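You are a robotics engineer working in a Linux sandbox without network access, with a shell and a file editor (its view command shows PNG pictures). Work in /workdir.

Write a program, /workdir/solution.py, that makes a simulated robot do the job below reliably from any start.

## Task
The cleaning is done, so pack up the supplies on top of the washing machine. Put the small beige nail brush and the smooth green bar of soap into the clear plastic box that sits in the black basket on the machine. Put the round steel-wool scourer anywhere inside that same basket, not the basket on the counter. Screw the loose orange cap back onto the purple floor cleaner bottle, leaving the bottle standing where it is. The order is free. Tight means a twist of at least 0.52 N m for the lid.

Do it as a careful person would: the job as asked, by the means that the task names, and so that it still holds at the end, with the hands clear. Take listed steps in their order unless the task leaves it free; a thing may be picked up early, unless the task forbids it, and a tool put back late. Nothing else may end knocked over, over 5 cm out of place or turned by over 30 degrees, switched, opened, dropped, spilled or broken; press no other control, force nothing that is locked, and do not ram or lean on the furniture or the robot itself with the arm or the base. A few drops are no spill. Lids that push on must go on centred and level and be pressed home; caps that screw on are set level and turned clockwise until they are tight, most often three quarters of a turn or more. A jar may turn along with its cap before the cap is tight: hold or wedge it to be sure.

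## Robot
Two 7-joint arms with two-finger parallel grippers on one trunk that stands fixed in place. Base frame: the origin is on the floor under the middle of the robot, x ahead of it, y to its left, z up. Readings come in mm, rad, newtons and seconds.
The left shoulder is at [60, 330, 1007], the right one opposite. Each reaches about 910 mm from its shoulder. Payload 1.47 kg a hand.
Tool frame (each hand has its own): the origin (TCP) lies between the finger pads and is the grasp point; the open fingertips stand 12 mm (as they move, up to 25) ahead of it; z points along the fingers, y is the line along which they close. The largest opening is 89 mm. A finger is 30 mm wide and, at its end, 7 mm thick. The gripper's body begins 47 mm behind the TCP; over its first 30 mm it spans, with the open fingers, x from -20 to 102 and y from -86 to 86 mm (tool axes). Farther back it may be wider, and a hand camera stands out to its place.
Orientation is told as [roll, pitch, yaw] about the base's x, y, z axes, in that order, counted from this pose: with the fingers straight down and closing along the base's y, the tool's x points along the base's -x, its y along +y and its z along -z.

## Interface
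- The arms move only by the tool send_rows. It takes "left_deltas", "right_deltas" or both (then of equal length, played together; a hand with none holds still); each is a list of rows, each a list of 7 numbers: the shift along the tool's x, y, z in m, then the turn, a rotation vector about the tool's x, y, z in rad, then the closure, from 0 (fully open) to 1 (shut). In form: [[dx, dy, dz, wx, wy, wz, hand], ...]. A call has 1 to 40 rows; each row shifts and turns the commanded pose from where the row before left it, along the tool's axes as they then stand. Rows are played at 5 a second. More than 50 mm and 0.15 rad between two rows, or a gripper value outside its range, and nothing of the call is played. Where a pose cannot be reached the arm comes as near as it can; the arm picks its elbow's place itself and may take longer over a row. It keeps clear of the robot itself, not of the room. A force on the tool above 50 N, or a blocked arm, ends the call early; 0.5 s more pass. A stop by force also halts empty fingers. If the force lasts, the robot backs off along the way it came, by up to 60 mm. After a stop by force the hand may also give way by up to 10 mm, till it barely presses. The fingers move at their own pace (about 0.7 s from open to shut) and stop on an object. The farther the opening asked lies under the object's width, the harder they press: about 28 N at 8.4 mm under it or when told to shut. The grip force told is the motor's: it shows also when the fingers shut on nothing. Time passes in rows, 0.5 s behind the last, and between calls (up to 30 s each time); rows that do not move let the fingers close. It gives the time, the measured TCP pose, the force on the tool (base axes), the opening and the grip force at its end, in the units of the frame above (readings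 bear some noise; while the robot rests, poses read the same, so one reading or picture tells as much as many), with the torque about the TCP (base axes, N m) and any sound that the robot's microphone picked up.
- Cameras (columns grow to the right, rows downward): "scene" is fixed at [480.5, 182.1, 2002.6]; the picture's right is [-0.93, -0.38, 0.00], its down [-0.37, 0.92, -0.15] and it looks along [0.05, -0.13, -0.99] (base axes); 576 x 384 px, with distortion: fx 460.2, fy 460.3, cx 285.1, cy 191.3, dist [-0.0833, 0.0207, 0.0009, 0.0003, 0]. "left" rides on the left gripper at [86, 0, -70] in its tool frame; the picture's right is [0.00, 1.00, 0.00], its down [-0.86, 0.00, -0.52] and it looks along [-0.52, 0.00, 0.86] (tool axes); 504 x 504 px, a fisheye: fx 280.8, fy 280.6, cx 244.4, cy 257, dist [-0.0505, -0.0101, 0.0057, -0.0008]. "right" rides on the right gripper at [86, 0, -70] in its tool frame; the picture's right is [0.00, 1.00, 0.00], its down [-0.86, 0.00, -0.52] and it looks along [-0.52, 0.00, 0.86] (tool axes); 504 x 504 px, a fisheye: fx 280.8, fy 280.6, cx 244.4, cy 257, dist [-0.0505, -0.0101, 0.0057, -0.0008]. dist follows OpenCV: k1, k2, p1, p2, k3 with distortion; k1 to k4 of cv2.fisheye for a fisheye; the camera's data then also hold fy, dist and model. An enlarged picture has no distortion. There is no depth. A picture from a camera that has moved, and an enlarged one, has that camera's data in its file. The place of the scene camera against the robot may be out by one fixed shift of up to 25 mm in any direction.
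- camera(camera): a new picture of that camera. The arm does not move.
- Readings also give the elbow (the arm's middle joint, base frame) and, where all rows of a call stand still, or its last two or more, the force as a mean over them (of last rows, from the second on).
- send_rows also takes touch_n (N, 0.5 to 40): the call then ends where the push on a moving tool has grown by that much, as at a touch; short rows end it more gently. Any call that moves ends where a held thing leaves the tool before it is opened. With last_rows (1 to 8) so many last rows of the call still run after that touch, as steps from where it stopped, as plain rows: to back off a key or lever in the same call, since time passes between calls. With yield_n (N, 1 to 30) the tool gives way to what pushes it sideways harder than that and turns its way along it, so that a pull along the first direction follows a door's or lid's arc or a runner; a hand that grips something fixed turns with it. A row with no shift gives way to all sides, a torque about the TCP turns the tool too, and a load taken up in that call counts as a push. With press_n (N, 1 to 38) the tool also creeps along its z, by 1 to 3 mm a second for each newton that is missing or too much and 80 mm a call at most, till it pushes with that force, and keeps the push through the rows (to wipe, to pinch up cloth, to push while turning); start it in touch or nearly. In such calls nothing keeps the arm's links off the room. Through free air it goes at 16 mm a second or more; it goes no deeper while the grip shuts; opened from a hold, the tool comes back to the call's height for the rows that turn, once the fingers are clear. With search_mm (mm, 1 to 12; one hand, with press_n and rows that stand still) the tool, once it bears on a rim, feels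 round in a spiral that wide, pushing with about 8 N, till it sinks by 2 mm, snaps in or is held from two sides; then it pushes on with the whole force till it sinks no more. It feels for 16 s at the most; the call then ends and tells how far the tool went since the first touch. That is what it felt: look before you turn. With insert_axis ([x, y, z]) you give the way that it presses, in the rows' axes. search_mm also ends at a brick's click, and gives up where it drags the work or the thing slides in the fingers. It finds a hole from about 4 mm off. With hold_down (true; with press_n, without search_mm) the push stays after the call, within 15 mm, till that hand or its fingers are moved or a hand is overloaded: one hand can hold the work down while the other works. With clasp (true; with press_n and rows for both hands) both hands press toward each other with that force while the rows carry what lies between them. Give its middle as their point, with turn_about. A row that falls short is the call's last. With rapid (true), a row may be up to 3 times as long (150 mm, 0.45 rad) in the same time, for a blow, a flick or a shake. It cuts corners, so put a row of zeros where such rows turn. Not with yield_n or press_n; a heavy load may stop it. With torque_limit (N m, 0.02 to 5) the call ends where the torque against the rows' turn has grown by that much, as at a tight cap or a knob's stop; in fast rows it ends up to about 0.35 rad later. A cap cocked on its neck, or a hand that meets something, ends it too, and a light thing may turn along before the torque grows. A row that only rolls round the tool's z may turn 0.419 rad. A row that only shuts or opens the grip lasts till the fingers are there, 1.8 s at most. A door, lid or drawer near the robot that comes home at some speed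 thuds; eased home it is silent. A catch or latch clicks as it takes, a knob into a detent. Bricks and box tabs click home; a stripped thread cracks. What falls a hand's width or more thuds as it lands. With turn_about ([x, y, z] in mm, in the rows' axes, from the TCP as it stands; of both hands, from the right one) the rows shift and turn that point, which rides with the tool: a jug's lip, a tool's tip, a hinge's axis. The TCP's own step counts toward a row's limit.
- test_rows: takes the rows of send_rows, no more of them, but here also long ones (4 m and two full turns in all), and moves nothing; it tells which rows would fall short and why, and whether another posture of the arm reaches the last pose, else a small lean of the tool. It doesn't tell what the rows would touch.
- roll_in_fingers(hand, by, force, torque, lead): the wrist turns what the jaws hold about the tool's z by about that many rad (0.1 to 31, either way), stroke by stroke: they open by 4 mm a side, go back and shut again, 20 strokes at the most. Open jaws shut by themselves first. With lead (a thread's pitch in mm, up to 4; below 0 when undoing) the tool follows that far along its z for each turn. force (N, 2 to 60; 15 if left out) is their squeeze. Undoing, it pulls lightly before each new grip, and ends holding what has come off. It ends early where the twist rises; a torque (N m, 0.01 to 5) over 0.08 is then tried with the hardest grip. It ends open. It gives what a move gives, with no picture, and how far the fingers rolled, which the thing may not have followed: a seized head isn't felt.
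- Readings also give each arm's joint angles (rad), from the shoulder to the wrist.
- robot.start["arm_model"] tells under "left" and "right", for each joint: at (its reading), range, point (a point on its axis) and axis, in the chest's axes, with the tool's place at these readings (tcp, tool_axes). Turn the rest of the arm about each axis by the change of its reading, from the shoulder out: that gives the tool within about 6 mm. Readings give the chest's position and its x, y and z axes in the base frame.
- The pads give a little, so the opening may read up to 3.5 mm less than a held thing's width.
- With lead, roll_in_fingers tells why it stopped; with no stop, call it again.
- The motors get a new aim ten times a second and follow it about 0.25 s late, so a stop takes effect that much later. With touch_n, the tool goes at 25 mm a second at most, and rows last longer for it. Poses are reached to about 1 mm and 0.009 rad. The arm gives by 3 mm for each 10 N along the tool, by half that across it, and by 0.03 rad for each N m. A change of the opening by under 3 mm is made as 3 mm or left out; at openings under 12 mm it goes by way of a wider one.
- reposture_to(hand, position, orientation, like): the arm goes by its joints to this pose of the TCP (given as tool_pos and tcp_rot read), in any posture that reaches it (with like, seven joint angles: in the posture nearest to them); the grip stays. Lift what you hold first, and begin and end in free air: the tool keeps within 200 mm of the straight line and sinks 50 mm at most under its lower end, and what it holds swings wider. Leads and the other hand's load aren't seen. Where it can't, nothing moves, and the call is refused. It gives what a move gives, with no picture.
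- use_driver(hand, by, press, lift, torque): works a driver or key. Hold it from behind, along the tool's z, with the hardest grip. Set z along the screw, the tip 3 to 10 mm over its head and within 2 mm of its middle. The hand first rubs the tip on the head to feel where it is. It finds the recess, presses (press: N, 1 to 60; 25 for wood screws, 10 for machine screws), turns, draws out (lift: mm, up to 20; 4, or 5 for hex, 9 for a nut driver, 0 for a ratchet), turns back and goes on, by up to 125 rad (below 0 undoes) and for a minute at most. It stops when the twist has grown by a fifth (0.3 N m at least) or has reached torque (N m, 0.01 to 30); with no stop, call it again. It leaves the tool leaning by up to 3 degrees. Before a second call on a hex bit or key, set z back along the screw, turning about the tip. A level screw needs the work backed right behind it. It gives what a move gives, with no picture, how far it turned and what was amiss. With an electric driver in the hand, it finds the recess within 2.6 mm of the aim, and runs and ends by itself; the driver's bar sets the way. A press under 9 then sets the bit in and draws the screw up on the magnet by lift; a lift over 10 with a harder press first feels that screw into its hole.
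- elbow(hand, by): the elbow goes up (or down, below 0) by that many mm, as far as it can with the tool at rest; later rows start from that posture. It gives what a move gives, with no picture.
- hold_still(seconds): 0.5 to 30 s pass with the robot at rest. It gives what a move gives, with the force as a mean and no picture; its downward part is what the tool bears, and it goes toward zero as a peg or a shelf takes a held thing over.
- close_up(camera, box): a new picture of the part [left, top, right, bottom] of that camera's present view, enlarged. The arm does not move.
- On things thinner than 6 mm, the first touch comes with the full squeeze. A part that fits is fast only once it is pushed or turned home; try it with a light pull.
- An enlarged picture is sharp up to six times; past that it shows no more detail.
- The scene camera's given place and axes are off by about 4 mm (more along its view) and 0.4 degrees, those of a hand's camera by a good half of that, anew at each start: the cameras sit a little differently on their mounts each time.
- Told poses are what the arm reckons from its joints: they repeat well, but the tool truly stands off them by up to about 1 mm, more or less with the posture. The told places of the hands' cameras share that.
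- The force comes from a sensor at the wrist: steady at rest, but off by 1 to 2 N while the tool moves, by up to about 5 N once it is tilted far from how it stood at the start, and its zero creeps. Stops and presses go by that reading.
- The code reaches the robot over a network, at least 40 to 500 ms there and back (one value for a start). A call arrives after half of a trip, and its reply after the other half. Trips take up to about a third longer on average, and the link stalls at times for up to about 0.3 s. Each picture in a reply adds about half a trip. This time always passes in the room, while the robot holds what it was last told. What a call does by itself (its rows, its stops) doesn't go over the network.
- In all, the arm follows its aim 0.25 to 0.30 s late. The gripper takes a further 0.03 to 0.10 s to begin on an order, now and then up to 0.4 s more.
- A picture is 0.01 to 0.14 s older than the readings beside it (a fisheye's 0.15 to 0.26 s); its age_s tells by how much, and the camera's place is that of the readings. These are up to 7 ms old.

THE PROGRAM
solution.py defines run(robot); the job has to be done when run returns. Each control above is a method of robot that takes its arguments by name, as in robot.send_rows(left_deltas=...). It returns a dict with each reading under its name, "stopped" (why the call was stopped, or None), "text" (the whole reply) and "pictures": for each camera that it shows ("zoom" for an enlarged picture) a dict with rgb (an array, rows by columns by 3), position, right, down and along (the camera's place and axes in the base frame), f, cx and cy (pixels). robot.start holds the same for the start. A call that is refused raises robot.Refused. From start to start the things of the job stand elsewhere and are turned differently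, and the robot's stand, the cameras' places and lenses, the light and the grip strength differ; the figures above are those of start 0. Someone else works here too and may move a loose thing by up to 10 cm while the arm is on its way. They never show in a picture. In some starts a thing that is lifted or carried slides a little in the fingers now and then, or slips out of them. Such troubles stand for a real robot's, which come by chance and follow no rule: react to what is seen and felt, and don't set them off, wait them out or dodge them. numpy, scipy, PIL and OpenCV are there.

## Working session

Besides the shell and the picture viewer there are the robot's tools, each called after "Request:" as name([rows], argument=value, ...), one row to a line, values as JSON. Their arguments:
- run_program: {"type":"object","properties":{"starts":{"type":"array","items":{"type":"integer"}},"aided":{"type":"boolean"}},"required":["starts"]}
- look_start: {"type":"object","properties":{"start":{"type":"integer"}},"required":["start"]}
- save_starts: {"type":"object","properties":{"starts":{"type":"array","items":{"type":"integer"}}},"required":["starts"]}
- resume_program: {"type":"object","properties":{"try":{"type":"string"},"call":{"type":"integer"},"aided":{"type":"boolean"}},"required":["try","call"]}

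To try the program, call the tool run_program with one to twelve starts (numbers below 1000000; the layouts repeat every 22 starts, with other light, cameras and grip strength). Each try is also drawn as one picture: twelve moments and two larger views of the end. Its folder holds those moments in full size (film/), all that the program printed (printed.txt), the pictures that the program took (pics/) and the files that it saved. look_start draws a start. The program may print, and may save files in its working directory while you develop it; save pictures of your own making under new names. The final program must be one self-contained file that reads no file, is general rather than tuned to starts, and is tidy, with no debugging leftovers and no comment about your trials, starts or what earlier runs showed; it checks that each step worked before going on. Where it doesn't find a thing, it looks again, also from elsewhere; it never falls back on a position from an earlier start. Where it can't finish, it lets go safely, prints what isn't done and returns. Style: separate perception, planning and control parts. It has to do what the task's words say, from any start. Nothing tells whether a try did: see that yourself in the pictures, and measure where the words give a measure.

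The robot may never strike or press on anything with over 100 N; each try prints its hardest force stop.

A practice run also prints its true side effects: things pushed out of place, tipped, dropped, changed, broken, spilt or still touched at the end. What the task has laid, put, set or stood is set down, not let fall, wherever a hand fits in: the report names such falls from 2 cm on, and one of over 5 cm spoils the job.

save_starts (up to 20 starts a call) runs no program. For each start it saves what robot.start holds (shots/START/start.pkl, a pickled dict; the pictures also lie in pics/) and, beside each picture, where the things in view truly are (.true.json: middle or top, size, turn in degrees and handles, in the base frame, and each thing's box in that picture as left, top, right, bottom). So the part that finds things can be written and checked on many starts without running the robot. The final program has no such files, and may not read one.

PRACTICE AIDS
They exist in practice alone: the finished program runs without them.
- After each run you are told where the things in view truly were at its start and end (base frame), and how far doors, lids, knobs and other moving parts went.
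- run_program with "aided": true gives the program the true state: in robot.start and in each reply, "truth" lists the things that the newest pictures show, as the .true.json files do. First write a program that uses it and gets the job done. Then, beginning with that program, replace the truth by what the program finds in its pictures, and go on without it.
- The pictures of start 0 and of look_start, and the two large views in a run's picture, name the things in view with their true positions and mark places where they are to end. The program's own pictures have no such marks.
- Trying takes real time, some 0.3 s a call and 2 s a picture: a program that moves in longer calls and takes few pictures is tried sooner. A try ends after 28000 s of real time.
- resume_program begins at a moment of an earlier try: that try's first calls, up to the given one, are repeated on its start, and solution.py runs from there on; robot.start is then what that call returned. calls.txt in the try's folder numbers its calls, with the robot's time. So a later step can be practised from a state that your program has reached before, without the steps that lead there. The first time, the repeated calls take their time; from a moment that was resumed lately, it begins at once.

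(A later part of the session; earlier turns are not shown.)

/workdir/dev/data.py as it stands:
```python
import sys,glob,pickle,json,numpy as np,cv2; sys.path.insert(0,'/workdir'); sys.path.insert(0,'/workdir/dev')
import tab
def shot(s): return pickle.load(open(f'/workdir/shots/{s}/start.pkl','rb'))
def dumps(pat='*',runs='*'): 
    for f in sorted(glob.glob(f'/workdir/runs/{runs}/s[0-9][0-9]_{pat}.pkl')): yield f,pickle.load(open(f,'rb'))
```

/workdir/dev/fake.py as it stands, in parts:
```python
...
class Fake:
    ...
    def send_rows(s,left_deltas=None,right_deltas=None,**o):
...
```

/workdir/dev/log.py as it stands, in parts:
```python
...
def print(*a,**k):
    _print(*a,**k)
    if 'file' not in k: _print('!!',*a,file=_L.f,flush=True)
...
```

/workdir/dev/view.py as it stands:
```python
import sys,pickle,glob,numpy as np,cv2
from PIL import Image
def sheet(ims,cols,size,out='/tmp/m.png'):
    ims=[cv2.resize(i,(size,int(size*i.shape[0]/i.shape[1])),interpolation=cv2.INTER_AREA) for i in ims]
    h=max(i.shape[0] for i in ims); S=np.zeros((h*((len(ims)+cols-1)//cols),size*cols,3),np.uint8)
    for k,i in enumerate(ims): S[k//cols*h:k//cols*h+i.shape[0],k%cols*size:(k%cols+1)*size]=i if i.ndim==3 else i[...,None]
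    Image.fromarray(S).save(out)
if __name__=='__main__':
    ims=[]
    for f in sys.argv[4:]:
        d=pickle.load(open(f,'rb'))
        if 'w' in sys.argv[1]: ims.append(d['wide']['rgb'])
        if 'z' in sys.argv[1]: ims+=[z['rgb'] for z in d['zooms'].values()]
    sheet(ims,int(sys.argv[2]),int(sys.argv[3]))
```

```bash
cd /workdir && cat dev/log.py dev/lib.py dev/pics.py dev/fake.py; ls dev runs
```

```text
# ---- dev logging (not part of the final program)
import pickle, time as _time, traceback
np.set_printoptions(precision=1, suppress=True, linewidth=200)
_NAMES={'soap':'bar of soap','brush':'nail brush','scourer':'steel scourer','cap':'lid','box':'clear box','basket':'spare basket','bottle':'cleaner bottle'}
class _L:
    f=None; truth={}; n=0; t=0; pics=[]; st=None; moves=[]
def _log(*a):
    print(*a,file=_L.f,flush=True)
def _err(name,p):
    t=_L.truth.get(_NAMES[name])
    if p is None: return 'None'
    s='(%.0f %.0f %.0f)'%(p.x,p.y,np.degrees(p.yaw))
    if t is None: return s
    c=t.get('centre',t.get('top'))
    return s+' err (%.0f %.0f %.0f)%s'%(p.x-c[0],p.y-c[1],0 if name in('cap','scourer') else np.degrees(wrap(p.yaw-np.radians(t['yaw']),np.pi)),' tilt %s z %.0f'%(t.get('tilt'),c[2]))
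def _note(r):
    for t in r.get('truth') or []:
        o=_L.truth.get(t['name']); _L.truth[t['name']]=t
class _Rob:
    def __init__(s,r): s.r=r; s.start=r.start; s.Refused=r.Refused; _note(r.start)
    def __getattr__(s,c):
        def f(**k):
            try: r=getattr(s.r,c)(**k)
            except s.Refused as e: _log('  REFUSED',c,e); raise
            _L.n+=1; _note(r); _L.t=r.get('time_s',_L.t)
            if c in('camera','close_up'):
                _L.pics.append(dict(n=_L.n,c=c,k=k,truth=r.get('truth'),st=_L.st))
                if r['stopped']: _log('  pic stopped',r['stopped'])
                return r
            _L.st={a:b for a,b in r.items() if a not in('pictures','truth')}; _L.moves.append(dict(n=_L.n,c=c,k=k,st=_L.st))
            h=k.get('hand') or ('left' if 'left_deltas' in k else 'right')
            o={a:b for a,b in k.items() if a in('touch_n','press_n','search_mm','by','torque')}
            _log('  #%d t%.0f %s %s %s'%(_L.n,_L.t,c[:6],h[0],o or ''),np.array(r[h+'_tool_pos']),'w',r[h+'_gripper_width'],r[h+'_finger_force'],'F',r[h+'_wrist_force'],(r['stopped'] or '').replace('the force on the tool changed by as much as was asked','TOUCH').split('; the commanded')[0][:150],*[l for l in r['text'].split('\n') if l.startswith(('fingers','strokes','sound'))or 'first touch' in l])
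            return r
        return f
def _trace(cls,name,show=None):
    g=getattr(cls,name) if cls else globals()[name]
    def f(*a,**k):
        t=_time.process_time()
        if not show: _log(name.upper(),*[x if isinstance(x,(str,list)) else '%s %.0f'%(x.name,np.degrees(np.arcsin(x.axes[2,0]))) if isinstance(x,Grip) else '' for x in a[1:]])
        r=g(*a,**k)
        if show: _log('   ',name,show(r,*a),'%.1fs'%(_time.process_time()-t) if _time.process_time()-t>1 else '')
        return r
    setattr(cls,name,f) if cls else globals().__setitem__(name,f)
def _held(r,e,h,g):
    p,R=e.body.pose(h); t=_L.truth.get(_NAMES[g.name]); s='%s change %s %.1f shift %.1f'%(g.name,r.foot-g.foot,np.degrees(rotation_between(g.axes,r.axes)[1]),e.cameras[h].shift[0])
    return s+(' err %s tilt %s'%(r.middle-R.T@(np.array(t['centre'])-p),t.get('tilt')) if t else '')
for _n in('pick','place','hold_bottle','seat_cap','tighten_cap','recover','rest'): _trace(Hands,_n)
_trace(Job,'seek')
_trace(Eyes,'find',lambda r,e,c,n:'%s by %s #%d %s'%(n,c.name,_L.n,_err(n,getattr(e.world,n) if n in('box','bottle') else e.world.things[n]) if r else 'NOT FOUND'))
_trace(Eyes,'check_grip',_held)
_trace(Eyes,'check_bottle',lambda r,e:_err('bottle',e.world.bottle))
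_trace(Eyes,'mouth',lambda r,e,h:str(r))
_trace(Eyes,'sees_cap_on',lambda r,e,h:'%s %s'%(r,_L.truth.get('lid')))
for _n in('fit_thing','fit_scourer','fit_held','fit_mouth'): _trace(None,_n,lambda r,*a:'%.2f %s'%(r[0],'(%.0f %.0f)'%(r[1].x,r[1].y) if isinstance(r[1],Place) else ''))
_trace(None,'plan_grip',lambda r,sp,n,s:'%s %s %s'%(n,sp.arm.hand,r and '%.0f'%np.degrees(np.arcsin(r.axes[2,0]))))
_run=run
_print=print
def print(*a,**k):
    _print(*a,**k)
    if 'file' not in k: _print('!!',*a,file=_L.f,flush=True)
def run(robot):
    _L.f=open('log.txt','w'); _L.truth={}; _L.n=0; _L.pics=[]; _L.moves=[]; _L.st={a:b for a,b in robot.start.items() if a not in('pictures','truth')}
    try: _run(_Rob(robot))
    finally:
        pickle.dump(_L.pics,open('meta.pkl','wb')); pickle.dump(_L.moves,open('moves.pkl','wb')); _print('calls',_L.n,'time',_L.t)
import glob,os,sys
sys.path.insert(0,'/workdir/dev'); os.chdir('/workdir')
from data import shot,dumps,tab,pickle,json
from view import sheet
for _f in sorted(glob.glob('/workdir/src/*.py'))+['/workdir/dev/aid.py']:
    exec(compile(open(_f).read(),_f,'exec'))
import time
_T={}
def tints(s):
    if s not in _T:
        st=shot(s); m=true_world(list(tab.truth(s).values())).machine
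        _T[s]={c:colour_cast(View(st['pictures'][c]),locate_machine(View(st['pictures'][c]),m,50,[0],4.)[1]) for c in ('scene','left','right')}
    return _T[s]
def run_tints(run):
    if run not in _T:
        d=next(dumps('scene',run))[1]; m=Place(**d['machine']); t={}
        for c in ('scene','left','right'):
            f=f'/workdir/runs/{run}/pics/000_{c}'
            if not os.path.exists(f+'.png'): f=None
            t[c]=f
        s=int(run.split('start')[1]); _T[run]=tints(s)
    return _T[run]
"""pics.py run cols size n1 n2 ... : sheet of the pictures taken at these calls"""
import sys,glob,json,pickle,numpy as np,cv2; sys.path.insert(0,'/workdir/dev')
from PIL import Image
from view import sheet
def pictures(run):
    """call number -> meta with a loader"""
    run=sorted(glob.glob('/workdir/runs/*'+run))[-1]; M=pickle.load(open(run+'/meta.pkl','rb'))
    fs=sorted((f for f in glob.glob(run+'/pics/*.png') if '/000_' not in f),key=lambda f:int(f.split('/')[-1].split('_')[0]))
    assert len(fs)==len(M),(len(fs),len(M))
    for m,f in zip(M,fs): m['file']=f
    return {m['n']:m for m in M}
def load(f):
    f=f['file'] if isinstance(f,dict) else f
    return dict(json.load(open(f[:-3]+'json')),rgb=np.array(Image.open(f).convert('RGB')))
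if __name__=='__main__':
    P=pictures(sys.argv[1]); ims=[]
    for n in sys.argv[4:]:
        I=np.uint8(255*(load(P[int(n)])['rgb']/255.)**.7); cv2.putText(I,n,(5,25),0,.8,(0,255,255),2); ims.append(I)
    sheet(ims,int(sys.argv[2]),int(sys.argv[3]))
"""Kinematic stand-in for the robot: moves joints only; things follow the grip."""
import sys,copy,pickle,numpy as np; sys.path.insert(0,'/workdir')
import solution as S, tab
from scipy.spatial.transform import Rotation
NAMES={'soap':'bar of soap','brush':'nail brush','scourer':'steel scourer','cap':'lid','bottle':'cleaner bottle'}
class Fake:
    class Refused(Exception): pass
    def __init__(s,n):
        s.start=pickle.load(open(f'/workdir/shots/{n}/start.pkl','rb')); s.T=tab.truth(n); c=S.true_world(list(s.T.values())).things['cap']; s.T.setdefault('lid',dict(name='lid',centre=[c.x,c.y,862],size=[40,40,24],yaw=0,tilt=0)); s.start['truth']=list(s.T.values())
        s.arms={h:S.Arm(s.start,h) for h in S.HANDS}; s.q={h:np.array(s.start[h+'_joint angles']) for h in S.HANDS}; s.w=dict.fromkeys(S.HANDS,88.8); s.held={}; s.t=0; s.log=[]
        s.off={h:np.array(s.start[h+'_tool_pos'])-s.arms[h].tool(s.q[h])[0] for h in S.HANDS}
    def reply(s,**k):
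        s.t+=1; r=dict(stopped=None,text='',time_s=s.t,pictures={},truth=copy.deepcopy(list(s.T.values())))
        for h in S.HANDS:
            p,R=s.arms[h].tool(s.q[h]); r.update({h+'_tool_pos':list(p),h+'_tcp_rot':S.roll_pitch_yaw(R),h+'_joint angles':list(s.q[h]),h+'_gripper_width':s.w[h],h+'_wrist_force':[0,0,0],h+'_ft_torque':[0,0,0],h+'_finger_force':25*(h in s.held)})
        r.update(k); return r
    def moved(s,h):
        if h in s.held:
            n,c,A=s.held[h]; p,R=s.arms[h].tool(s.q[h]); s.T[NAMES[n]]['centre']=list(p+R@c); B=R@A; s.T[NAMES[n]]['yaw']=np.degrees(np.arctan2(B[1,0],B[0,0]))
    def reposture_to(s,hand,position,orientation,like):
        s.log.append((hand,'repose',np.round(position),np.round(np.array(like)-s.q[hand],1))); s.q[hand]=np.array(like); s.moved(hand); return s.reply()
    def send_rows(s,left_deltas=None,right_deltas=None,**o):
        h,rows=('left',left_deltas) if left_deltas else ('right',right_deltas); a=s.arms[h]; p,R=a.tool(s.q[h]); stop=None
        for r in rows:
            assert np.linalg.norm(r[:3])<=.05 and np.linalg.norm(r[3:6])<=.15
            p=p+R@np.array(r[:3])*1000; R=R@Rotation.from_rotvec(r[3:6]).as_matrix(); q,ok=a.follow(s.q[h][None],p[None],R[None],6); s.q[h]=q[0]; s.moved(h)
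            if not ok[0]: print('FAKE: unreachable row')
            w=88.8*(1-r[6]); s.w[h]=w
            for n in NAMES:
                t=s.T[NAMES[n]]; W=t['size'][1]; c=np.array(t['centre'])
                if w<W and np.linalg.norm(c-p)<(60 if n=='bottle' else 35):
                    s.w[h]=W-1
                    if h not in s.held and n!='bottle': s.held[h]=(n,R.T@(c-p),R.T@S.turn(S.Z,np.radians(t['yaw'])))
            if h in s.held and w>s.T[NAMES[s.held[h][0]]]['size'][1]: del s.held[h]
        return s.reply()
    def camera(s,camera): return s.reply(pictures={camera:s.start['pictures'][camera]})
    def close_up(s,camera,box): return s.reply(pictures={'zoom':s.start['pictures'][camera]})
    def roll_in_fingers(s,hand,**k):
        s.held.pop(hand,None); s.w[hand]=58; return s.reply(stopped='the twist at the wrist rose to the torque asked for')
    def hold_still(s,seconds): return s.reply()
if __name__=='__main__':
    import time; S.dump=lambda *a:None
    for n in map(int,sys.argv[1:]):
        print('=====',n); f=Fake(n); t=time.time(); S.run(f); print('cpu %.0f calls %d'%(time.time()-t,f.t))
dev:
aid.py
base.py
c1.py
c2.py
c3.py
cam.py
d1.py
d10.py
d11.py
d12.py
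d13.py
d14.py
d15.py
d2.py
d3.py
d4.py
d5.py
d6.py
d7.py
d8.py
d9.py
data.py
fake.py
kin.py
lib.py
log.py
mont.py
p1.py
p2.py
p3.py
pics.py
sc_data.py
t1.py
t2.py
t3.py
t4.py
t5.py
t6.py
t7.py
t8.py
t9.py
view.py

runs:
003_start0
004_start0
005_start18
006_start1
007_start2
008_start2
009_start0
009_start19
010_start0
010_start19
011_start45
011_start52
011_start61
013_start100
014_start100
015_start100
016_start100
```

```bash
cd /workdir && ls shots/0 shots/0/pics runs/013_start100 runs/016_start100; cat dev/aid.py dev/view.py dev/data.py; cat tab.py; cat probe.sh; python3 -c "
import sys; sys.path.insert(0,'dev')
from view import sheet
from PIL import Image; import numpy as np,glob
sheet([np.array(Image.open(glob.glob(f'shots/{s}/pics/*scene.png')[0]).convert('RGB'))[20:340,90:450] for s in range(22)],6,330)
"
```

```text
runs/013_start100:
calls.txt
film
film.png
log.txt
meta.pkl
pics
printed.txt
solution.py

runs/016_start100:
calls.txt
film
film.png
printed.txt
solution.py

shots/0:
pics
start.pkl

shots/0/pics:
000_left.json
000_left.png
000_left.true.json
000_right.json
000_right.png
000_right.true.json
000_scene.json
000_scene.png
000_scene.true.json


# ---- dev aids
import pickle, time as _time
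np.set_printoptions(precision=2, suppress=True, linewidth=160)
NAMES={'soap':'bar of soap','brush':'nail brush','scourer':'steel scourer','cap':'lid','box':'clear box','basket':'spare basket','bottle':'cleaner bottle'}
def true_of(truth,name):
    for t in truth:
        if t['name']==NAMES[name]:
            c=t.get('centre',t.get('top')); return Place(c[0],c[1],np.radians(t['yaw']))
def true_world(truth):
    b=true_of(truth,'brush'); yaw=b.yaw-np.pi/2
    m=Place(b.x,b.y,yaw).shifted(625-690,22+210)
    w=World(m,true_of(truth,'box'),true_of(truth,'basket'),true_of(truth,'bottle'))
    if w.basket.local(w.box.xy)[1]>0: w.basket=w.basket.shifted(0,0,np.pi)
    for n in SHAPES:
        p=true_of(truth,n)
        if p: w.things[n]=p
    if 'cap' not in w.things: w.things['cap']=m.shifted(400-625,60-22)
    return w
def dump(name,o): pickle.dump(o,open(name+'.pkl','wb'))
def other(h): return 'left' if h=='right' else 'right'
WRISTS=((0,1.4),(0,-.6),(1.5,1.),(-1.5,1.),(2.6,.8),(-2.6,.8))
def goto(body,w,h,p,R,balls=None,wrists=WRISTS,clearance=28):
    sp=Space(w,body.arms[h],body.balls(other(h))); balls=hand_balls(body.width(h)) if balls is None else balls
    i,q=sp.arm.postures(np.array([p],float),np.array([R]),wrists=wrists)
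    if not len(q): print('no ik',h,p); return False
    g=sp.arm_gap(q,balls); q=q[g>0]
    if not len(q): print('no clear',h,p,g); return False
    q=q[np.argsort(joint_distance(body.joints(h),q))]
    for c in q[:3]:
        t=_time.time(); r=sp.route(body.joints(h),c,balls,clearance)
        if r is None: print('no route'); continue
        for v in r:
            t0=body.readings['time_s']; q0=body.joints(h); s=body.repose(h,v)
            print('repose',h,s,'dt %.1f'%(body.readings['time_s']-t0),'dq',v-q0,'err',body.joints(h)-v,body.pose(h)[0]-sp.arm.tool(v)[0])
        return True
    return False
import sys,pickle,glob,numpy as np,cv2
from PIL import Image
def sheet(ims,cols,size,out='/tmp/m.png'):
    ims=[cv2.resize(i,(size,int(size*i.shape[0]/i.shape[1])),interpolation=cv2.INTER_AREA) for i in ims]
    h=max(i.shape[0] for i in ims); S=np.zeros((h*((len(ims)+cols-1)//cols),size*cols,3),np.uint8)
    for k,i in enumerate(ims): S[k//cols*h:k//cols*h+i.shape[0],k%cols*size:(k%cols+1)*size]=i if i.ndim==3 else i[...,None]
    Image.fromarray(S).save(out)
if __name__=='__main__':
    ims=[]
    for f in sys.argv[4:]:
        d=pickle.load(open(f,'rb'))
        if 'w' in sys.argv[1]: ims.append(d['wide']['rgb'])
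        if 'z' in sys.argv[1]: ims+=[z['rgb'] for z in d['zooms'].values()]
    sheet(ims,int(sys.argv[2]),int(sys.argv[3]))
import sys,glob,pickle,json,numpy as np,cv2; sys.path.insert(0,'/workdir'); sys.path.insert(0,'/workdir/dev')
import tab
def shot(s): return pickle.load(open(f'/workdir/shots/{s}/start.pkl','rb'))
def dumps(pat='*',runs='*'): 
    for f in sorted(glob.glob(f'/workdir/runs/{runs}/s[0-9][0-9]_{pat}.pkl')): yield f,pickle.load(open(f,'rb'))
import json,pickle,numpy as np
def truth(s):
    T={}
    for c in ('scene','left','right'):
        for t in json.load(open(f'shots/{s}/pics/000_{c}.true.json'))['things']:
            T.setdefault(t['name'],t)
    return T
if __name__=='__main__':
  names=set()
  for s in range(40):
    T=truth(s); names|=set(T)
  print(names)
  for n in sorted(names):
    print('==',n)
    for s in range(25):
        t=truth(s).get(n)
        if t: print(s,t.get('centre',t.get('top')),t.get('size'),t.get('yaw'),t.get('tilt'),t.get('foot_top_z'))
  for s in range(25):
    d=pickle.load(open(f'shots/{s}/start.pkl','rb'))
    print(s,d['left_tool_pos'],d['right_tool_pos'],d['left_tcp_rot'],d['right_tcp_rot'],d['chest position'],d['pictures']['scene']['position'],d['pictures']['scene']['f'])
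#!/bin/bash
cd /workdir; cat $(ls src/*.py | grep -v z_run) dev/aid.py dev/cam.py "$1" > solution.py; python3 -m py_compile solution.py
```

View /tmp/m.png

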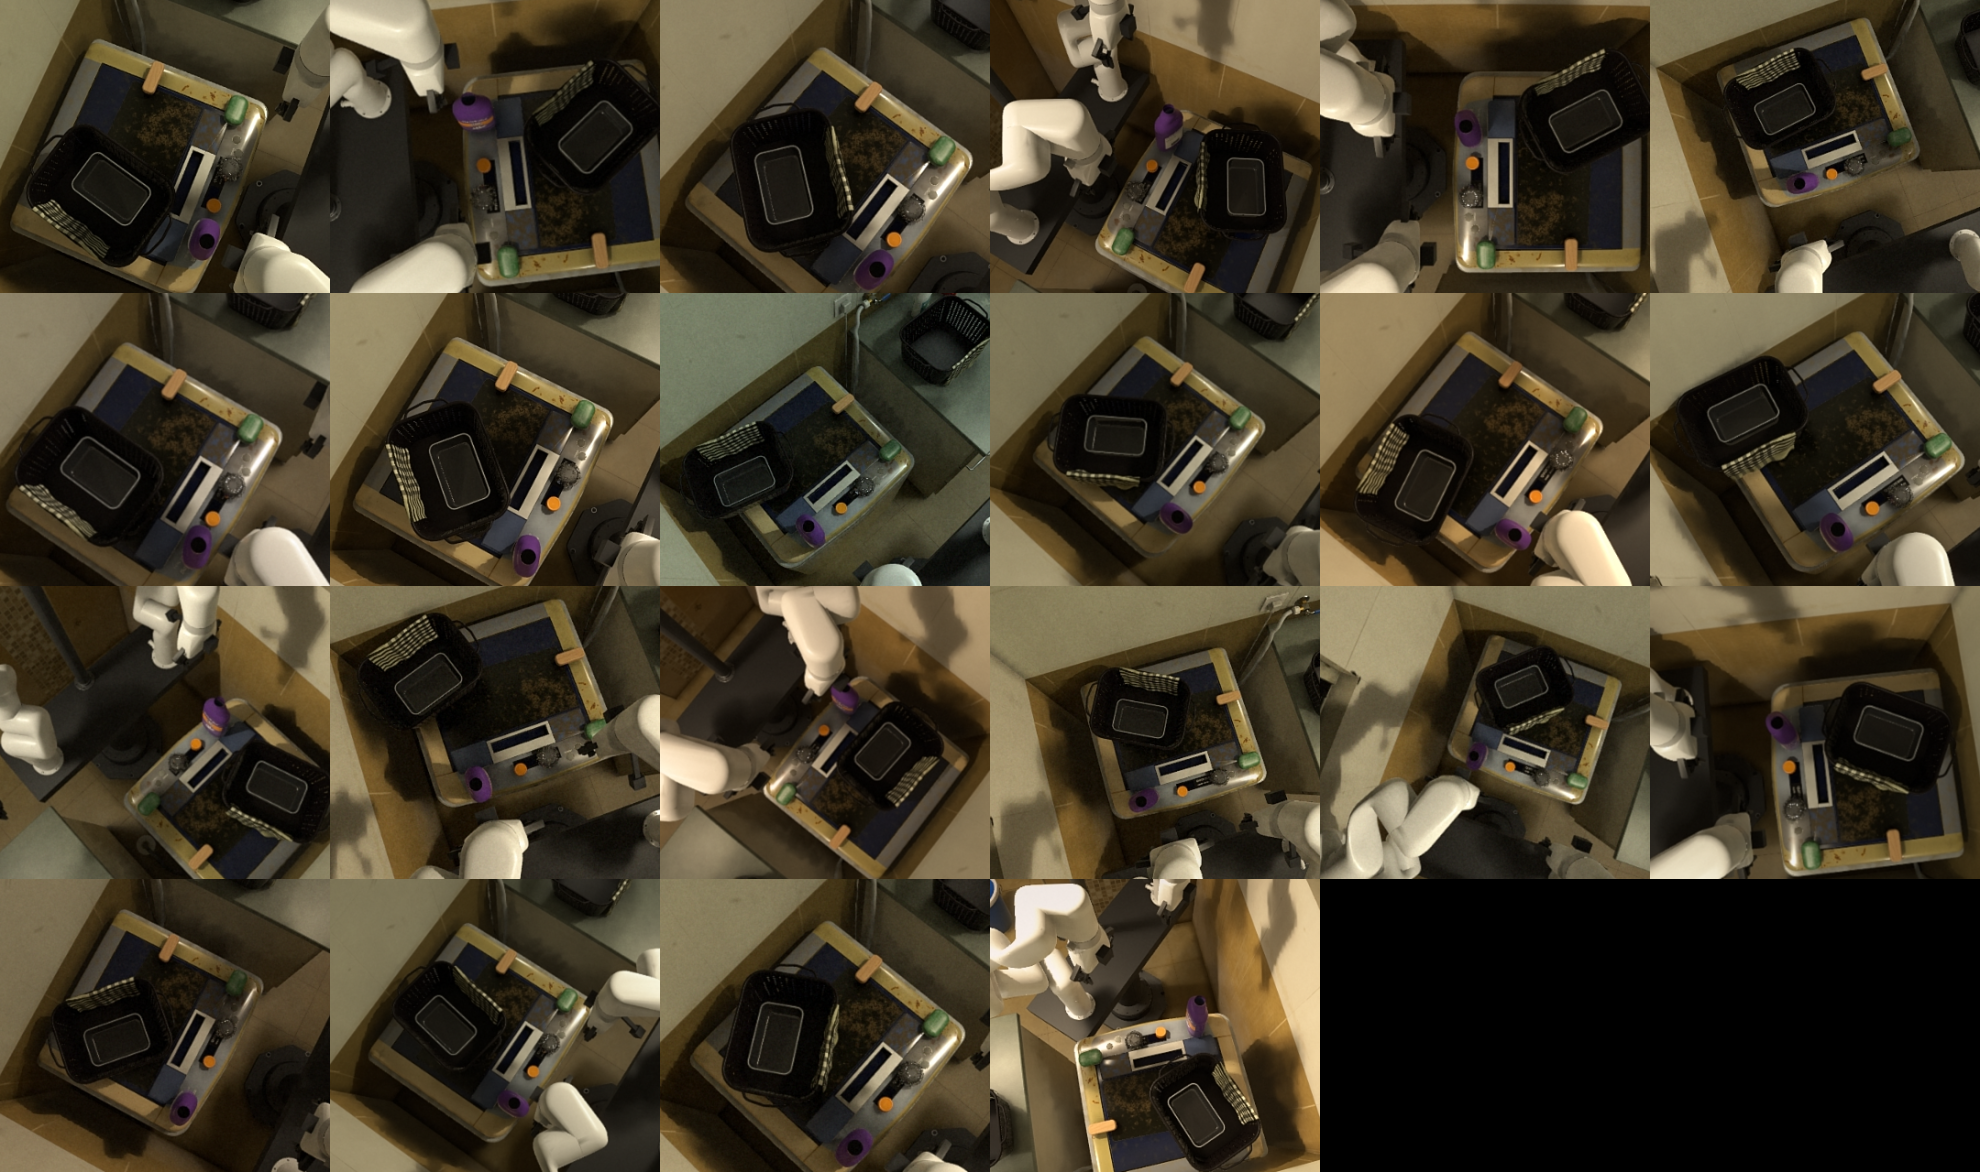

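```bash
cd /workdir && cut -c1-210 runs/013_start100/log.txt | grep -v "^    fit_" | head -90; cat runs/016_start100/printed.txt | cut -c1-400; tail -30 runs/016_start100/solution.py
```

```text
    find box by scene #1 (757 186 19) err (-2 -1 1) tilt None z 858 
    find bottle by left #3 (448 209 -2) err (4 0 1) tilt 2 z 975 
    find soap by left #4 (495 -165 90) err (6 -4 -2) tilt 5 z 867 
    find brush by left #4 NOT FOUND 
    find cap by left #5 (452 110 0) err (2 -0 0) tilt 0 z 862 
    find scourer by left #8 (455 14 0) err (3 1 0) tilt 0 z 867 
    find brush by right #10 (734 -158 90) err (-6 2 0) tilt 0 z 867 
SEEK ['box', 'bottle']
    find box by scene #11 (757 186 19) err (-2 -1 1) tilt None z 858 
    find bottle by scene #12 (448 209 -2) err (4 0 1) tilt 2 z 975 
SEEK ['bottle', 'cap']
    find bottle by scene #14 (448 209 -2) err (4 0 1) tilt 2 z 975 
    find cap by scene #15 (452 110 0) err (2 -0 0) tilt 0 z 862 
REST right
  #16 t11 repost r  [ 194.8 -563.6 1290.5] w 88.8 0.0 F [0.3, -0.2, 0.0] 
PICK left cap 20
  #17 t14 repost l  [455.6 104.1 987.6] w 88.8 0.1 F [-0.5, 0.4, 0.4] 
    find cap by left #19 (450 110 0) err (-0 -0 0) tilt 0 z 862 
    find bottle by left #20 (448 209 -2) err (4 0 1) tilt 2 z 975 
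  #21 t16 send_r l  [455.3 103.7 987.7] w 66.8 0.0 F [-0.5, 0.5, 0.3] 
  #22 t17 send_r l  [453.9 104.1 933.2] w 66.8 0.0 F [0.1, -0.1, 0.1] 
    find cap by left #24 (450 111 0) err (-0 1 0) tilt 0 z 862 
    find bottle by left #25 (448 209 -2) err (4 0 1) tilt 2 z 975 
  #26 t19 send_r l  [452.4 104.3 933.2] w 66.8 0.1 F [-0.5, -0.1, -0.2] 
  #27 t21 send_r l {'touch_n': 3} [453.1 104.8 881.8] w 66.8 0.1 F [-0.4, 0.1, -0.1] 
  #28 t23 send_r l  [453.4 104.5 882.2] w 39.2 28.0 F [-0.2, 0.3, -0.3] 
  #29 t25 send_r l  [455.  104.  988.2] w 39.2 27.7 F [-0.3, 0.0, -0.8] 
HOLD_BOTTLE left
REST right
  #30 t29 repost l  [ 423.5  -30.7 1174. ] w 39.2 28.2 F [-0.2, -0.6, -1.3] 
  #31 t31 repost l  [ 452.1  203.6 1169.2] w 39.2 28.3 F [0.1, -0.1, -0.3] 
    find bottle by left #33 (442 210 1) err (-2 1 4) tilt 2 z 975 
  #34 t34 repost r  [ 431.  -360.7 1204.7] w 88.8 0.0 F [0.0, -0.4, -0.1] 
  #35 t36 repost r  [ 295.3   63.9 1127.4] w 88.8 0.0 F [-0.5, 0.9, 0.7] 
  #36 t37 repost r  [ 355.3  212.9 1006.1] w 88.8 0.0 F [-0.1, 1.5, 0.3] 
    find bottle by left #38 (441 211 1) err (-3 2 4) tilt 2 z 975 
    check_bottle (444 208 -1) err (-0 -1 2) tilt 2 z 975 
  #41 t39 send_r r  [ 355.6  212.7 1006. ] w 84.0 0.1 F [-0.3, 1.2, 0.6] 
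  #42 t43 send_r r {'touch_n': 3} [427.6 208.7 984.9] w 84.0 0.0 F [-0.6, 1.2, 0.6] 
  #43 t44 send_r r  [427.6 208.6 984.8] w 68.0 0.0 F [-0.3, 1.2, 0.6] 
  #44 t45 send_r r  [427.3 208.8 985. ] w 60.4 27.8 F [-1.2, 1.9, 0.8] 
SEAT_CAP left
    check_grip cap change [-2.7 -0.  -4. ] -2.1 shift 0.0 err [-3.  -0.2 -2. ] tilt 0 
    mouth [ 439.6  209.1 1086.6] 
  #48 t47 send_r l  [ 442.9  202.6 1134.8] w 39.2 27.7 F [-0.1, 0.4, 0.2] 
  #49 t50 send_r l {'touch_n': 3} [ 443.7  203.2 1111.7] w 39.2 27.8 F [1.3, 0.8, 0.9] stopped in row 11 (left hand): TOUCH
  #50 t51 send_r l  [ 442.3  203.4 1111.8] w 58.0 0.0 F [-0.1, 0.7, -0.2] 
  #51 t53 send_r l  [ 440.8  209.4 1109.5] w 58.0 0.1 F [-0.3, -0.3, -0.5] 
TIGHTEN_CAP left
  #52 t60 roll_i l {'by': 9.0, 'torque': 0.7} [ 444.8  207.2 1107.4] w 39.2 27.3 F [0.3, -0.2, -0.1] the arm was blocked (forearm on something outside) fingers rolled: 2.426 strokes: 2
  #53 t83 roll_i l {'by': 9.0, 'torque': 0.6} [ 443.   208.1 1106.9] w 58.0 0.0 F [-0.1, 0.0, 0.2] the twist at the wrist rose to the torque asked for fingers rolled: 1.466 strokes: 3
  #54 t84 send_r l  [ 443.1  208.2 1106.9] w 58.0 0.1 F [-0.2, 0.1, 0.1] 
  #55 t86 send_r l  [ 443.1  208.2 1161.7] w 58.0 0.1 F [0.2, 0.2, -0.2] 
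  #56 t87 send_r l  [ 443.1  208.2 1161.6] w 88.8 0.0 F [-0.1, 0.2, -0.3] 
  #57 t89 send_r r  [426.3 209.4 983.4] w 84.0 0.1 F [-0.4, 1.4, 0.3] 
  #58 t91 send_r r  [ 355.6  212.8 1006.5] w 84.0 0.0 F [-0.6, 1.4, 0.3] 
  #59 t93 send_r r  [ 355.8  212.3 1006.2] w 88.8 0.1 F [-0.6, 1.1, 0.2] 
    sees_cap_on True {'name': 'lid', 'centre': [442.0, 208.0, 1090.0], 'size': [40.0, 40.0, 24.0], 'yaw': 85.0, 'tilt': 0, 'foot_top_z': [1078.0, 1102.0]} 
SEEK ['box', 'soap']
    find box by scene #62 (757 186 19) err (-2 -1 1) tilt None z 858 
    find soap by scene #63 (495 -165 90) err (6 -4 -2) tilt 5 z 867 
    plan_grip soap left -10 1.1s
REST right
  #64 t98 repost r  [ 212.   238.2 1207.2] w 88.8 0.0 F [0.0, 0.8, 0.4] 
  #65 t100 repost r  [ 420.4  -60.  1355.1] w 88.8 0.1 F [-0.4, 0.9, 0.2] 
  #66 t101 repost r  [ 336.3 -313.7 1441.9] w 88.8 0.1 F [-0.6, 0.6, 0.2] 
  #67 t104 repost r  [ 195.3 -563.4 1289.7] w 88.8 0.1 F [0.5, -0.3, -0.1] 
PICK left soap -10
  #68 t107 repost l  [ 494.6 -163.3  984.6] w 88.8 0.0 F [0.7, 0.1, 0.1] 
    find soap by left #70 (488 -156 92) err (-1 5 -0) tilt 5 z 867 
    find bottle by left #70 NOT FOUND 
  #71 t108 send_r l  [ 494.8 -162.9  984.7] w 84.8 0.0 F [0.6, 0.3, -0.1] 
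  #72 t110 send_r l  [ 487.3 -153.7  929.5] w 84.8 0.0 F [0.0, -0.4, -0.1] 
    find soap by left #74 (488 -157 92) err (-1 4 -0) tilt 5 z 867 
    find bottle by left #74 NOT FOUND 
  #75 t111 send_r l  [ 488.5 -154.6  929.5] w 84.8 0.0 F [0.3, 0.3, -0.3] 
  #76 t114 send_r l {'touch_n': 3} [ 488.  -154.3  879.8] w 84.8 0.1 F [0.3, 0.0, -0.3] 
  #77 t115 send_r l  [ 488.  -154.4  880.5] w 54.4 24.9 F [0.3, -0.4, 0.8] 
  #78 t118 send_r l  [ 495.1 -162.5  983.6] w 54.4 24.2 F [0.4, -0.2, -1.5] 
PLACE left 
  #79 t119 repost l  [ 658.9 -103.3 1082.6] w 53.6 22.8 F [0.4, -0.3, -1.2] 
  #80 t120 repost l  [ 696.8  183.5 1062.2] w 53.6 23.4 F [-0.1, 0.2, -0.4] 
    check_grip soap change [ 0.3  0.  -3.2] -6.2 shift -0.2 err [-3.   0.1 -1.7] tilt 7 
    find box by left #81 (759 194 19) err (-0 7 1) tilt None z 858 
  #82 t123 send_r l  [720.7 186.1 952.7] w 53.6 22.8 F [0.2, 0.4, 0.2] 
    check_grip soap change [-0.8  0.   3.5] -2.2 shift -0.5 err [-2.7  0.3 -2. ] tilt 13 
    find box by left #83 (759 191 18) err (0 4 0) tilt None z 858 
  #84 t126 send_r l  [ 697.3  183.5 1062.3] w 53.6 22.4 F [-0.1, 0.0, -1.0] 
  #85 t128 repost l  [ 769.2  210.1 1062.2] w 53.6 23.2 F [0.4, -0.4, -1.3] 
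    check_grip soap change [-0.3 -0.   0.2] -0.4 shift -0.0 err [-2.9 -0.  -1.7] tilt 10 
54.0 [0.637, -0.265, -0.276, 1.895, -0.073, 1.504, -0.023] 2.744 [440.9, 208.8, 1109.6] 58.0 None None None
61.2 [0.6, -0.257, -0.248, 1.888, -0.065, 1.51, -1.234] 1.541 [442.0, 209.1, 1109.7] 58.4 1.204 2 None
64.0 [0.201, -0.253, 0.087, 1.894, 0.024, 1.503, 1.923] -1.501 [442.0, 209.4, 1109.7] 58.4 None None None
72.1 [0.33, -0.239, -0.019, 1.883, -0.005, 1.504, -0.253] 2.574 [444.1, 207.6, 1109.4] 58.4 2.199 2 None
74.3 [0.077, -0.253, 0.197, 1.892, 0.051, 1.499, 1.95] -1.456 [443.3, 207.5, 1109.1] 58.4 None None None
82.8 [0.298, -0.243, 0.01, 1.887, 0.005, 1.506, -0.209] 2.625 [442.8, 207.1, 1108.6] 59.2 2.199 2 None
time_s: 82.8
left_tool_pos: [442.8, 207.1, 1108.6]
left_tcp_rot: [0.004, -0.007, 2.625]
left_wrist_force: [-0.2, 0.1, -0.1]
left_mean force: [-0.27, 0.13, 0.08]
left_ft_torque: [-0.01, -0.03, 0.0]
left_gripper_width: 59.2
left_finger_force: 0.1
left_joint angles: [0.298, -0.243, 0.01, 1.887, 0.005, 1.506, -0.209]
left_elbow: [42.0, 335.1, 1303.8]
right_tool_pos: [426.7, 209.0, 983.7]
right_tcp_rot: [0.018, -1.304, -0.037]
right_wrist_force: [-1.8, 2.3, 0.6]
right_mean force: [-0.91, 1.88, 0.53]
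right_ft_torque: [-0.05, 0.14, -0.21]
right_gripper_width: 60.0
right_finger_force: 27.9
right_joint angles: [1.26, 0.487, 0.037, 1.747, -1.524, 1.216, -0.948]
right_elbow: [114.1, -155.0, 1240.9]
chest position: [-0.1, 0.1, 1007.0]
chest axes: [[1.0, 0.0, 0.0], [0.0, 1.0, 0.0], [0.0, 0.0, 1.0]]
fingers rolled: 2.199
strokes: 2
def run(robot):
    def show(r): print(r['time_s'],r['left_joint angles'],r['left_tcp_rot'][2],r['left_tool_pos'],r['left_gripper_width'],r.get('fingers rolled'),r.get('strokes'),r['stopped'])
    def back(a):
        n=int(abs(a)/.3)+1; c=1-58/88.8; show(robot.send_rows(left_deltas=[[0,0,0,0,0,-a/n,c]]*n))
    back(.65)
    r=robot.roll_in_fingers(hand='left',by=1.2,force=20,torque=.7,lead=3.0); show(r)
    back(-r['left_joint angles'][6]+2.0)
    r=robot.roll_in_fingers(hand='left',by=2.2,force=20,torque=.7,lead=3.0); show(r)
    back(-r['left_joint angles'][6]+2.0)
    r=robot.roll_in_fingers(hand='left',by=2.2,force=20,torque=.7,lead=3.0); show(r); print(r['text'])
```

```bash
cd /workdir && cat > solution.py <<'EOF'
import numpy as np
def run(robot):
    def show(tag,r): print(tag,r['time_s'],'J',r['left_joint angles'][2],r['left_joint angles'][6],'yaw',r['left_tcp_rot'][2],r['left_tool_pos'],r['left_gripper_width'],r['left_finger_force'],'F',r['left_wrist_force'],'T',r['left_ft_torque'][2],r['right_ft_torque'][2],(r['stopped'] or '')[:70],r.get('sound',''))
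    O=1-50/88.8; S=1.0
    def rows(a,step,c,lead=0):
        n=int(np.ceil(abs(a)/step)); return [[0,0,lead*a/n/2/np.pi/1000,0,0,a/n,c]]*n
    def go(tag,rw,**k):
        r=robot.send_rows(left_deltas=rw,**k); show(tag,r); return r
    go('back',rows(-1.6,.3,O))
    for s in range(4):
        go('shut',[[0,0,0,0,0,0,S]]*2)
        r=go('turn',rows(2.0,.12,S,3.0),torque_limit=.12)
        if r['stopped']: break
        go('open',[[0,0,0,0,0,0,O]]*2)
        go('back',rows(-2.0,.3,O))
    for s in range(14):
        r=go('creep',rows(.06,.02,S,3.0))
    print(r['text'])
    go('open',[[0,0,0,0,0,0,O]]*2)
EOF
```

```text
(no output)
```

Request:
resume_program(try="013_start100", call=51, aided=true)

```text
start 100: the program ran to its end; ended at 94 s after 26 calls; force stops 0; side effects: floor cleaner is still touched; picture: runs/017_start100/film.png
truly, at the start (base frame, mm): nail brush middle [740.0, -160.0, 867.0], turned 90.0 degrees; clear box top [759.0, 187.0, 858.0], turned 18.0 degrees; bar of soap middle [489.0, -161.0, 867.0], turned 92.0 degrees; steel scourer middle [452.0, 13.0, 867.0], turned 109.0 degrees; spare basket middle [765.0, 164.0, 923.0], turned 18.0 degrees; cleaner bottle middle [444.0, 209.0, 975.0], turned -3.0 degrees; washer power button middle [438.0, -52.0, 850.0], slid to -0.0 (shut 0.0, open 2.0); washer start button middle [457.0, -87.0, 850.0], slid to -0.0 (shut 0.0, open 2.0); lid middle [450.0, 110.0, 862.0], turned 0.0 degrees
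truly, at the end (base frame, mm): nail brush middle [740.0, -160.0, 867.0], turned 90.0 degrees; clear box top [759.0, 187.0, 858.0], turned 18.0 degrees; bar of soap middle [489.0, -161.0, 867.0], turned 92.0 degrees; steel scourer middle [452.0, 13.0, 867.0], turned 109.0 degrees; spare basket middle [765.0, 164.0, 923.0], turned 18.0 degrees; cleaner bottle middle [442.0, 208.0, 974.0], turned -6.0 degrees; lid middle [442.0, 209.0, 1090.0], turned 79.0 degrees; washer power button middle [438.0, -52.0, 850.0], slid to -0.0 (shut 0.0, open 2.0); washer start button middle [457.0, -87.0, 850.0], slid to -0.0 (shut 0.0, open 2.0); washing machine lid middle [702.0, 79.0, 843.0], turned to -0.0 degrees (shut 0.0, open 98.0); clear plastic box middle [759.0, 187.0, 887.0], turned 18.0 degrees; spare checked cloth middle [793.0, 45.0, 933.0], its own corners [[695.0, 9.0, 861.0], [885.0, 72.0, 859.0], [881.0, 95.0, 894.0], [686.0, 38.0, 895.0]], 16% lying open
truly, parts that move: washer power button slides from 0 (shut) to 2 (open) mm: -0 at the start, -0 to -0 on the way, -0 at the end; washer start button slides from 0 (shut) to 2 (open) mm: -0 at the start, -0 to -0 on the way, -0 at the end; washing machine lid turns from 0 (shut) to 98 (open) degrees: -0 at the start, -0 to -0 on the way, -0 at the end
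0.635 yaw -2.86 [441.4, 208.4, 1106.3] 39.6 27.2 F [0.8, -1.0, -0.1] T -0.16 -0.08 stopped in row 3 (left hand): the torque grew by the amount asked; the 
creep 77.4 J -0.192 0.588 yaw -2.908 [441.7, 208.1, 1106.2] 39.6 28.0 F [0.3, -0.5, 0.0] T 0.24 -0.42  
creep 78.6 J -0.197 0.529 yaw -2.967 [441.4, 208.4, 1106.3] 39.6 27.8 F [0.5, -1.2, -0.1] T 0.35 -0.55  
creep 79.8 J -0.201 0.478 yaw -3.019 [441.8, 208.1, 1106.2] 39.6 28.0 F [0.3, -1.3, 0.3] T 0.47 -0.65  
creep 81.0 J -0.206 0.419 yaw -3.081 [441.6, 208.4, 1106.1] 39.6 28.0 F [0.7, -1.5, -0.2] T 0.63 -0.76  
creep 82.2 J -0.208 0.368 yaw -3.136 [441.5, 208.2, 1106.1] 39.6 27.8 F [0.0, -1.2, -0.1] T 0.72 -0.95  
creep 83.4 J -0.211 0.309 yaw 3.086 [441.3, 208.0, 1106.0] 39.6 28.5 F [1.7, -1.0, -0.1] T 0.84 -1.05  
creep 84.6 J -0.218 0.251 yaw 3.03 [441.6, 208.1, 1106.0] 39.6 27.8 F [1.2, -1.3, -0.4] T 0.9 -1.14  
creep 85.8 J -0.222 0.192 yaw 2.969 [441.7, 208.0, 1106.0] 39.2 27.0 F [1.5, -1.2, 0.1] T 0.85 -1.05  
creep 87.0 J -0.229 0.126 yaw 2.901 [440.8, 208.3, 1106.1] 38.8 27.4 F [0.5, -1.5, 0.0] T 0.71 -0.94  
creep 88.2 J -0.232 0.077 yaw 2.853 [441.1, 208.2, 1106.1] 38.8 26.5 F [0.6, -1.1, 0.0] T 0.95 -1.22  
creep 89.4 J -0.239 0.019 yaw 2.794 [441.2, 208.3, 1106.1] 38.8 26.3 F [-0.6, -1.1, -0.6] T 0.94 -1.09  
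creep 90.6 J -0.244 -0.038 yaw 2.737 [441.3, 208.3, 1106.0] 38.8 25.8 F [0.1, -1.1, -0.2] T 1.01 -1.22  
creep 91.8 J -0.248 -0.099 yaw 2.674 [441.2, 208.2, 1106.0] 39.2 26.5 F [-0.7, -0.3, -0.3] T 1.01 -1.18  
creep 93.0 J -0.253 -0.155 yaw 2.616 [441.3, 208.0, 1106.0] 39.2 26.4 F [-0.3, -1.8, 0.2] T 1.13 -1.32  
time_s: 93.0
left_tool_pos: [441.3, 208.0, 1106.0]
left_tcp_rot: [0.002, -0.002, 2.616]
left_wrist_force: [-0.3, -1.8, 0.2]
left_ft_torque: [0.0, 0.0, 1.13]
left_gripper_width: 39.2
left_finger_force: 26.4
left_joint angles: [0.607, -0.264, -0.253, 1.906, -0.063, 1.494, -0.155]
left_elbow: [45.0, 355.9, 1302.8]
right_tool_pos: [427.2, 208.9, 983.7]
right_tcp_rot: [0.002, -1.304, -0.058]
right_wrist_force: [0.3, 4.0, 0.5]
right_ft_torque: [0.05, -0.08, -1.32]
right_gripper_width: 60.0
right_finger_force: 27.6
right_joint angles: [1.267, 0.511, 0.038, 1.712, -1.496, 1.253, -0.962]
right_elbow: [115.2, -149.0, 1236.9]
left joints allow a turn about the tool's z of: [2.967, -3.316]
chest position: [-0.1, 0.1, 1007.0]
chest axes: [[1.0, 0.0, 0.0], [0.0, 1.0, 0.0], [0.0, 0.0, 1.0]]
open 94.2 J -0.257 -0.19 yaw 2.581 [441.3, 208.1, 1106.1] 50.4 0.0 F [0.0, 0.5, 0.1] T 0.0 -0.17
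```

```bash
cd /workdir && head -14 runs/017_start100/printed.txt | cut -c1-200
```

```text
back 54.5 J -0.166 0.901 yaw -2.585 [441.3, 209.2, 1109.9] 50.0 0.1 F [0.2, 0.4, -0.6] T 0.01 -0.21  
shut 56.3 J -0.166 0.897 yaw -2.59 [441.6, 208.3, 1110.7] 39.6 27.8 F [0.9, -1.4, 2.7] T 0.0 -0.17  
turn 60.3 J -0.37 -1.042 yaw 1.691 [441.2, 208.8, 1109.3] 39.6 28.2 F [2.2, -1.6, 2.6] T 0.04 -0.24  
open 62.3 J -0.368 -1.042 yaw 1.69 [441.4, 208.5, 1109.3] 49.6 0.0 F [0.3, 0.3, -0.3] T 0.0 -0.23  
back 64.4 J -0.14 0.894 yaw -2.588 [440.9, 209.0, 1108.5] 49.6 0.1 F [-0.2, 0.1, 0.0] T -0.02 -0.24  
shut 65.6 J -0.141 0.894 yaw -2.588 [440.5, 208.6, 1108.7] 38.8 27.8 F [1.7, -2.4, -0.1] T 0.0 -0.18  
turn 69.8 J -0.349 -1.051 yaw 1.688 [441.7, 209.0, 1107.4] 38.8 27.6 F [3.3, -0.4, 2.2] T 0.03 -0.2  
open 71.0 J -0.354 -1.052 yaw 1.695 [441.3, 209.1, 1106.1] 50.0 0.0 F [-0.3, 0.0, 0.4] T 0.0 -0.28  
back 73.0 J -0.169 0.904 yaw -2.588 [441.0, 208.7, 1106.1] 50.0 0.0 F [-0.3, -0.1, -0.4] T -0.01 -0.27  
shut 74.7 J -0.169 0.901 yaw -2.59 [440.7, 208.2, 1106.7] 39.6 27.6 F [1.6, -1.6, 0.4] T -0.01 -0.15  
turn 76.2 J -0.188 0.635 yaw -2.86 [441.4, 208.4, 1106.3] 39.6 27.2 F [0.8, -1.0, -0.1] T -0.16 -0.08 stopped in row 3 (left hand): the torque grew by the amount asked; the 
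creep 77.4 J -0.192 0.588 yaw -2.908 [441.7, 208.1, 1106.2] 39.6 28.0 F [0.3, -0.5, 0.0] T 0.24 -0.42  
creep 78.6 J -0.197 0.529 yaw -2.967 [441.4, 208.4, 1106.3] 39.6 27.8 F [0.5, -1.2, -0.1] T 0.35 -0.55  
creep 79.8 J -0.201 0.478 yaw -3.019 [441.8, 208.1, 1106.2] 39.6 28.0 F [0.3, -1.3, 0.3] T 0.47 -0.65  
```

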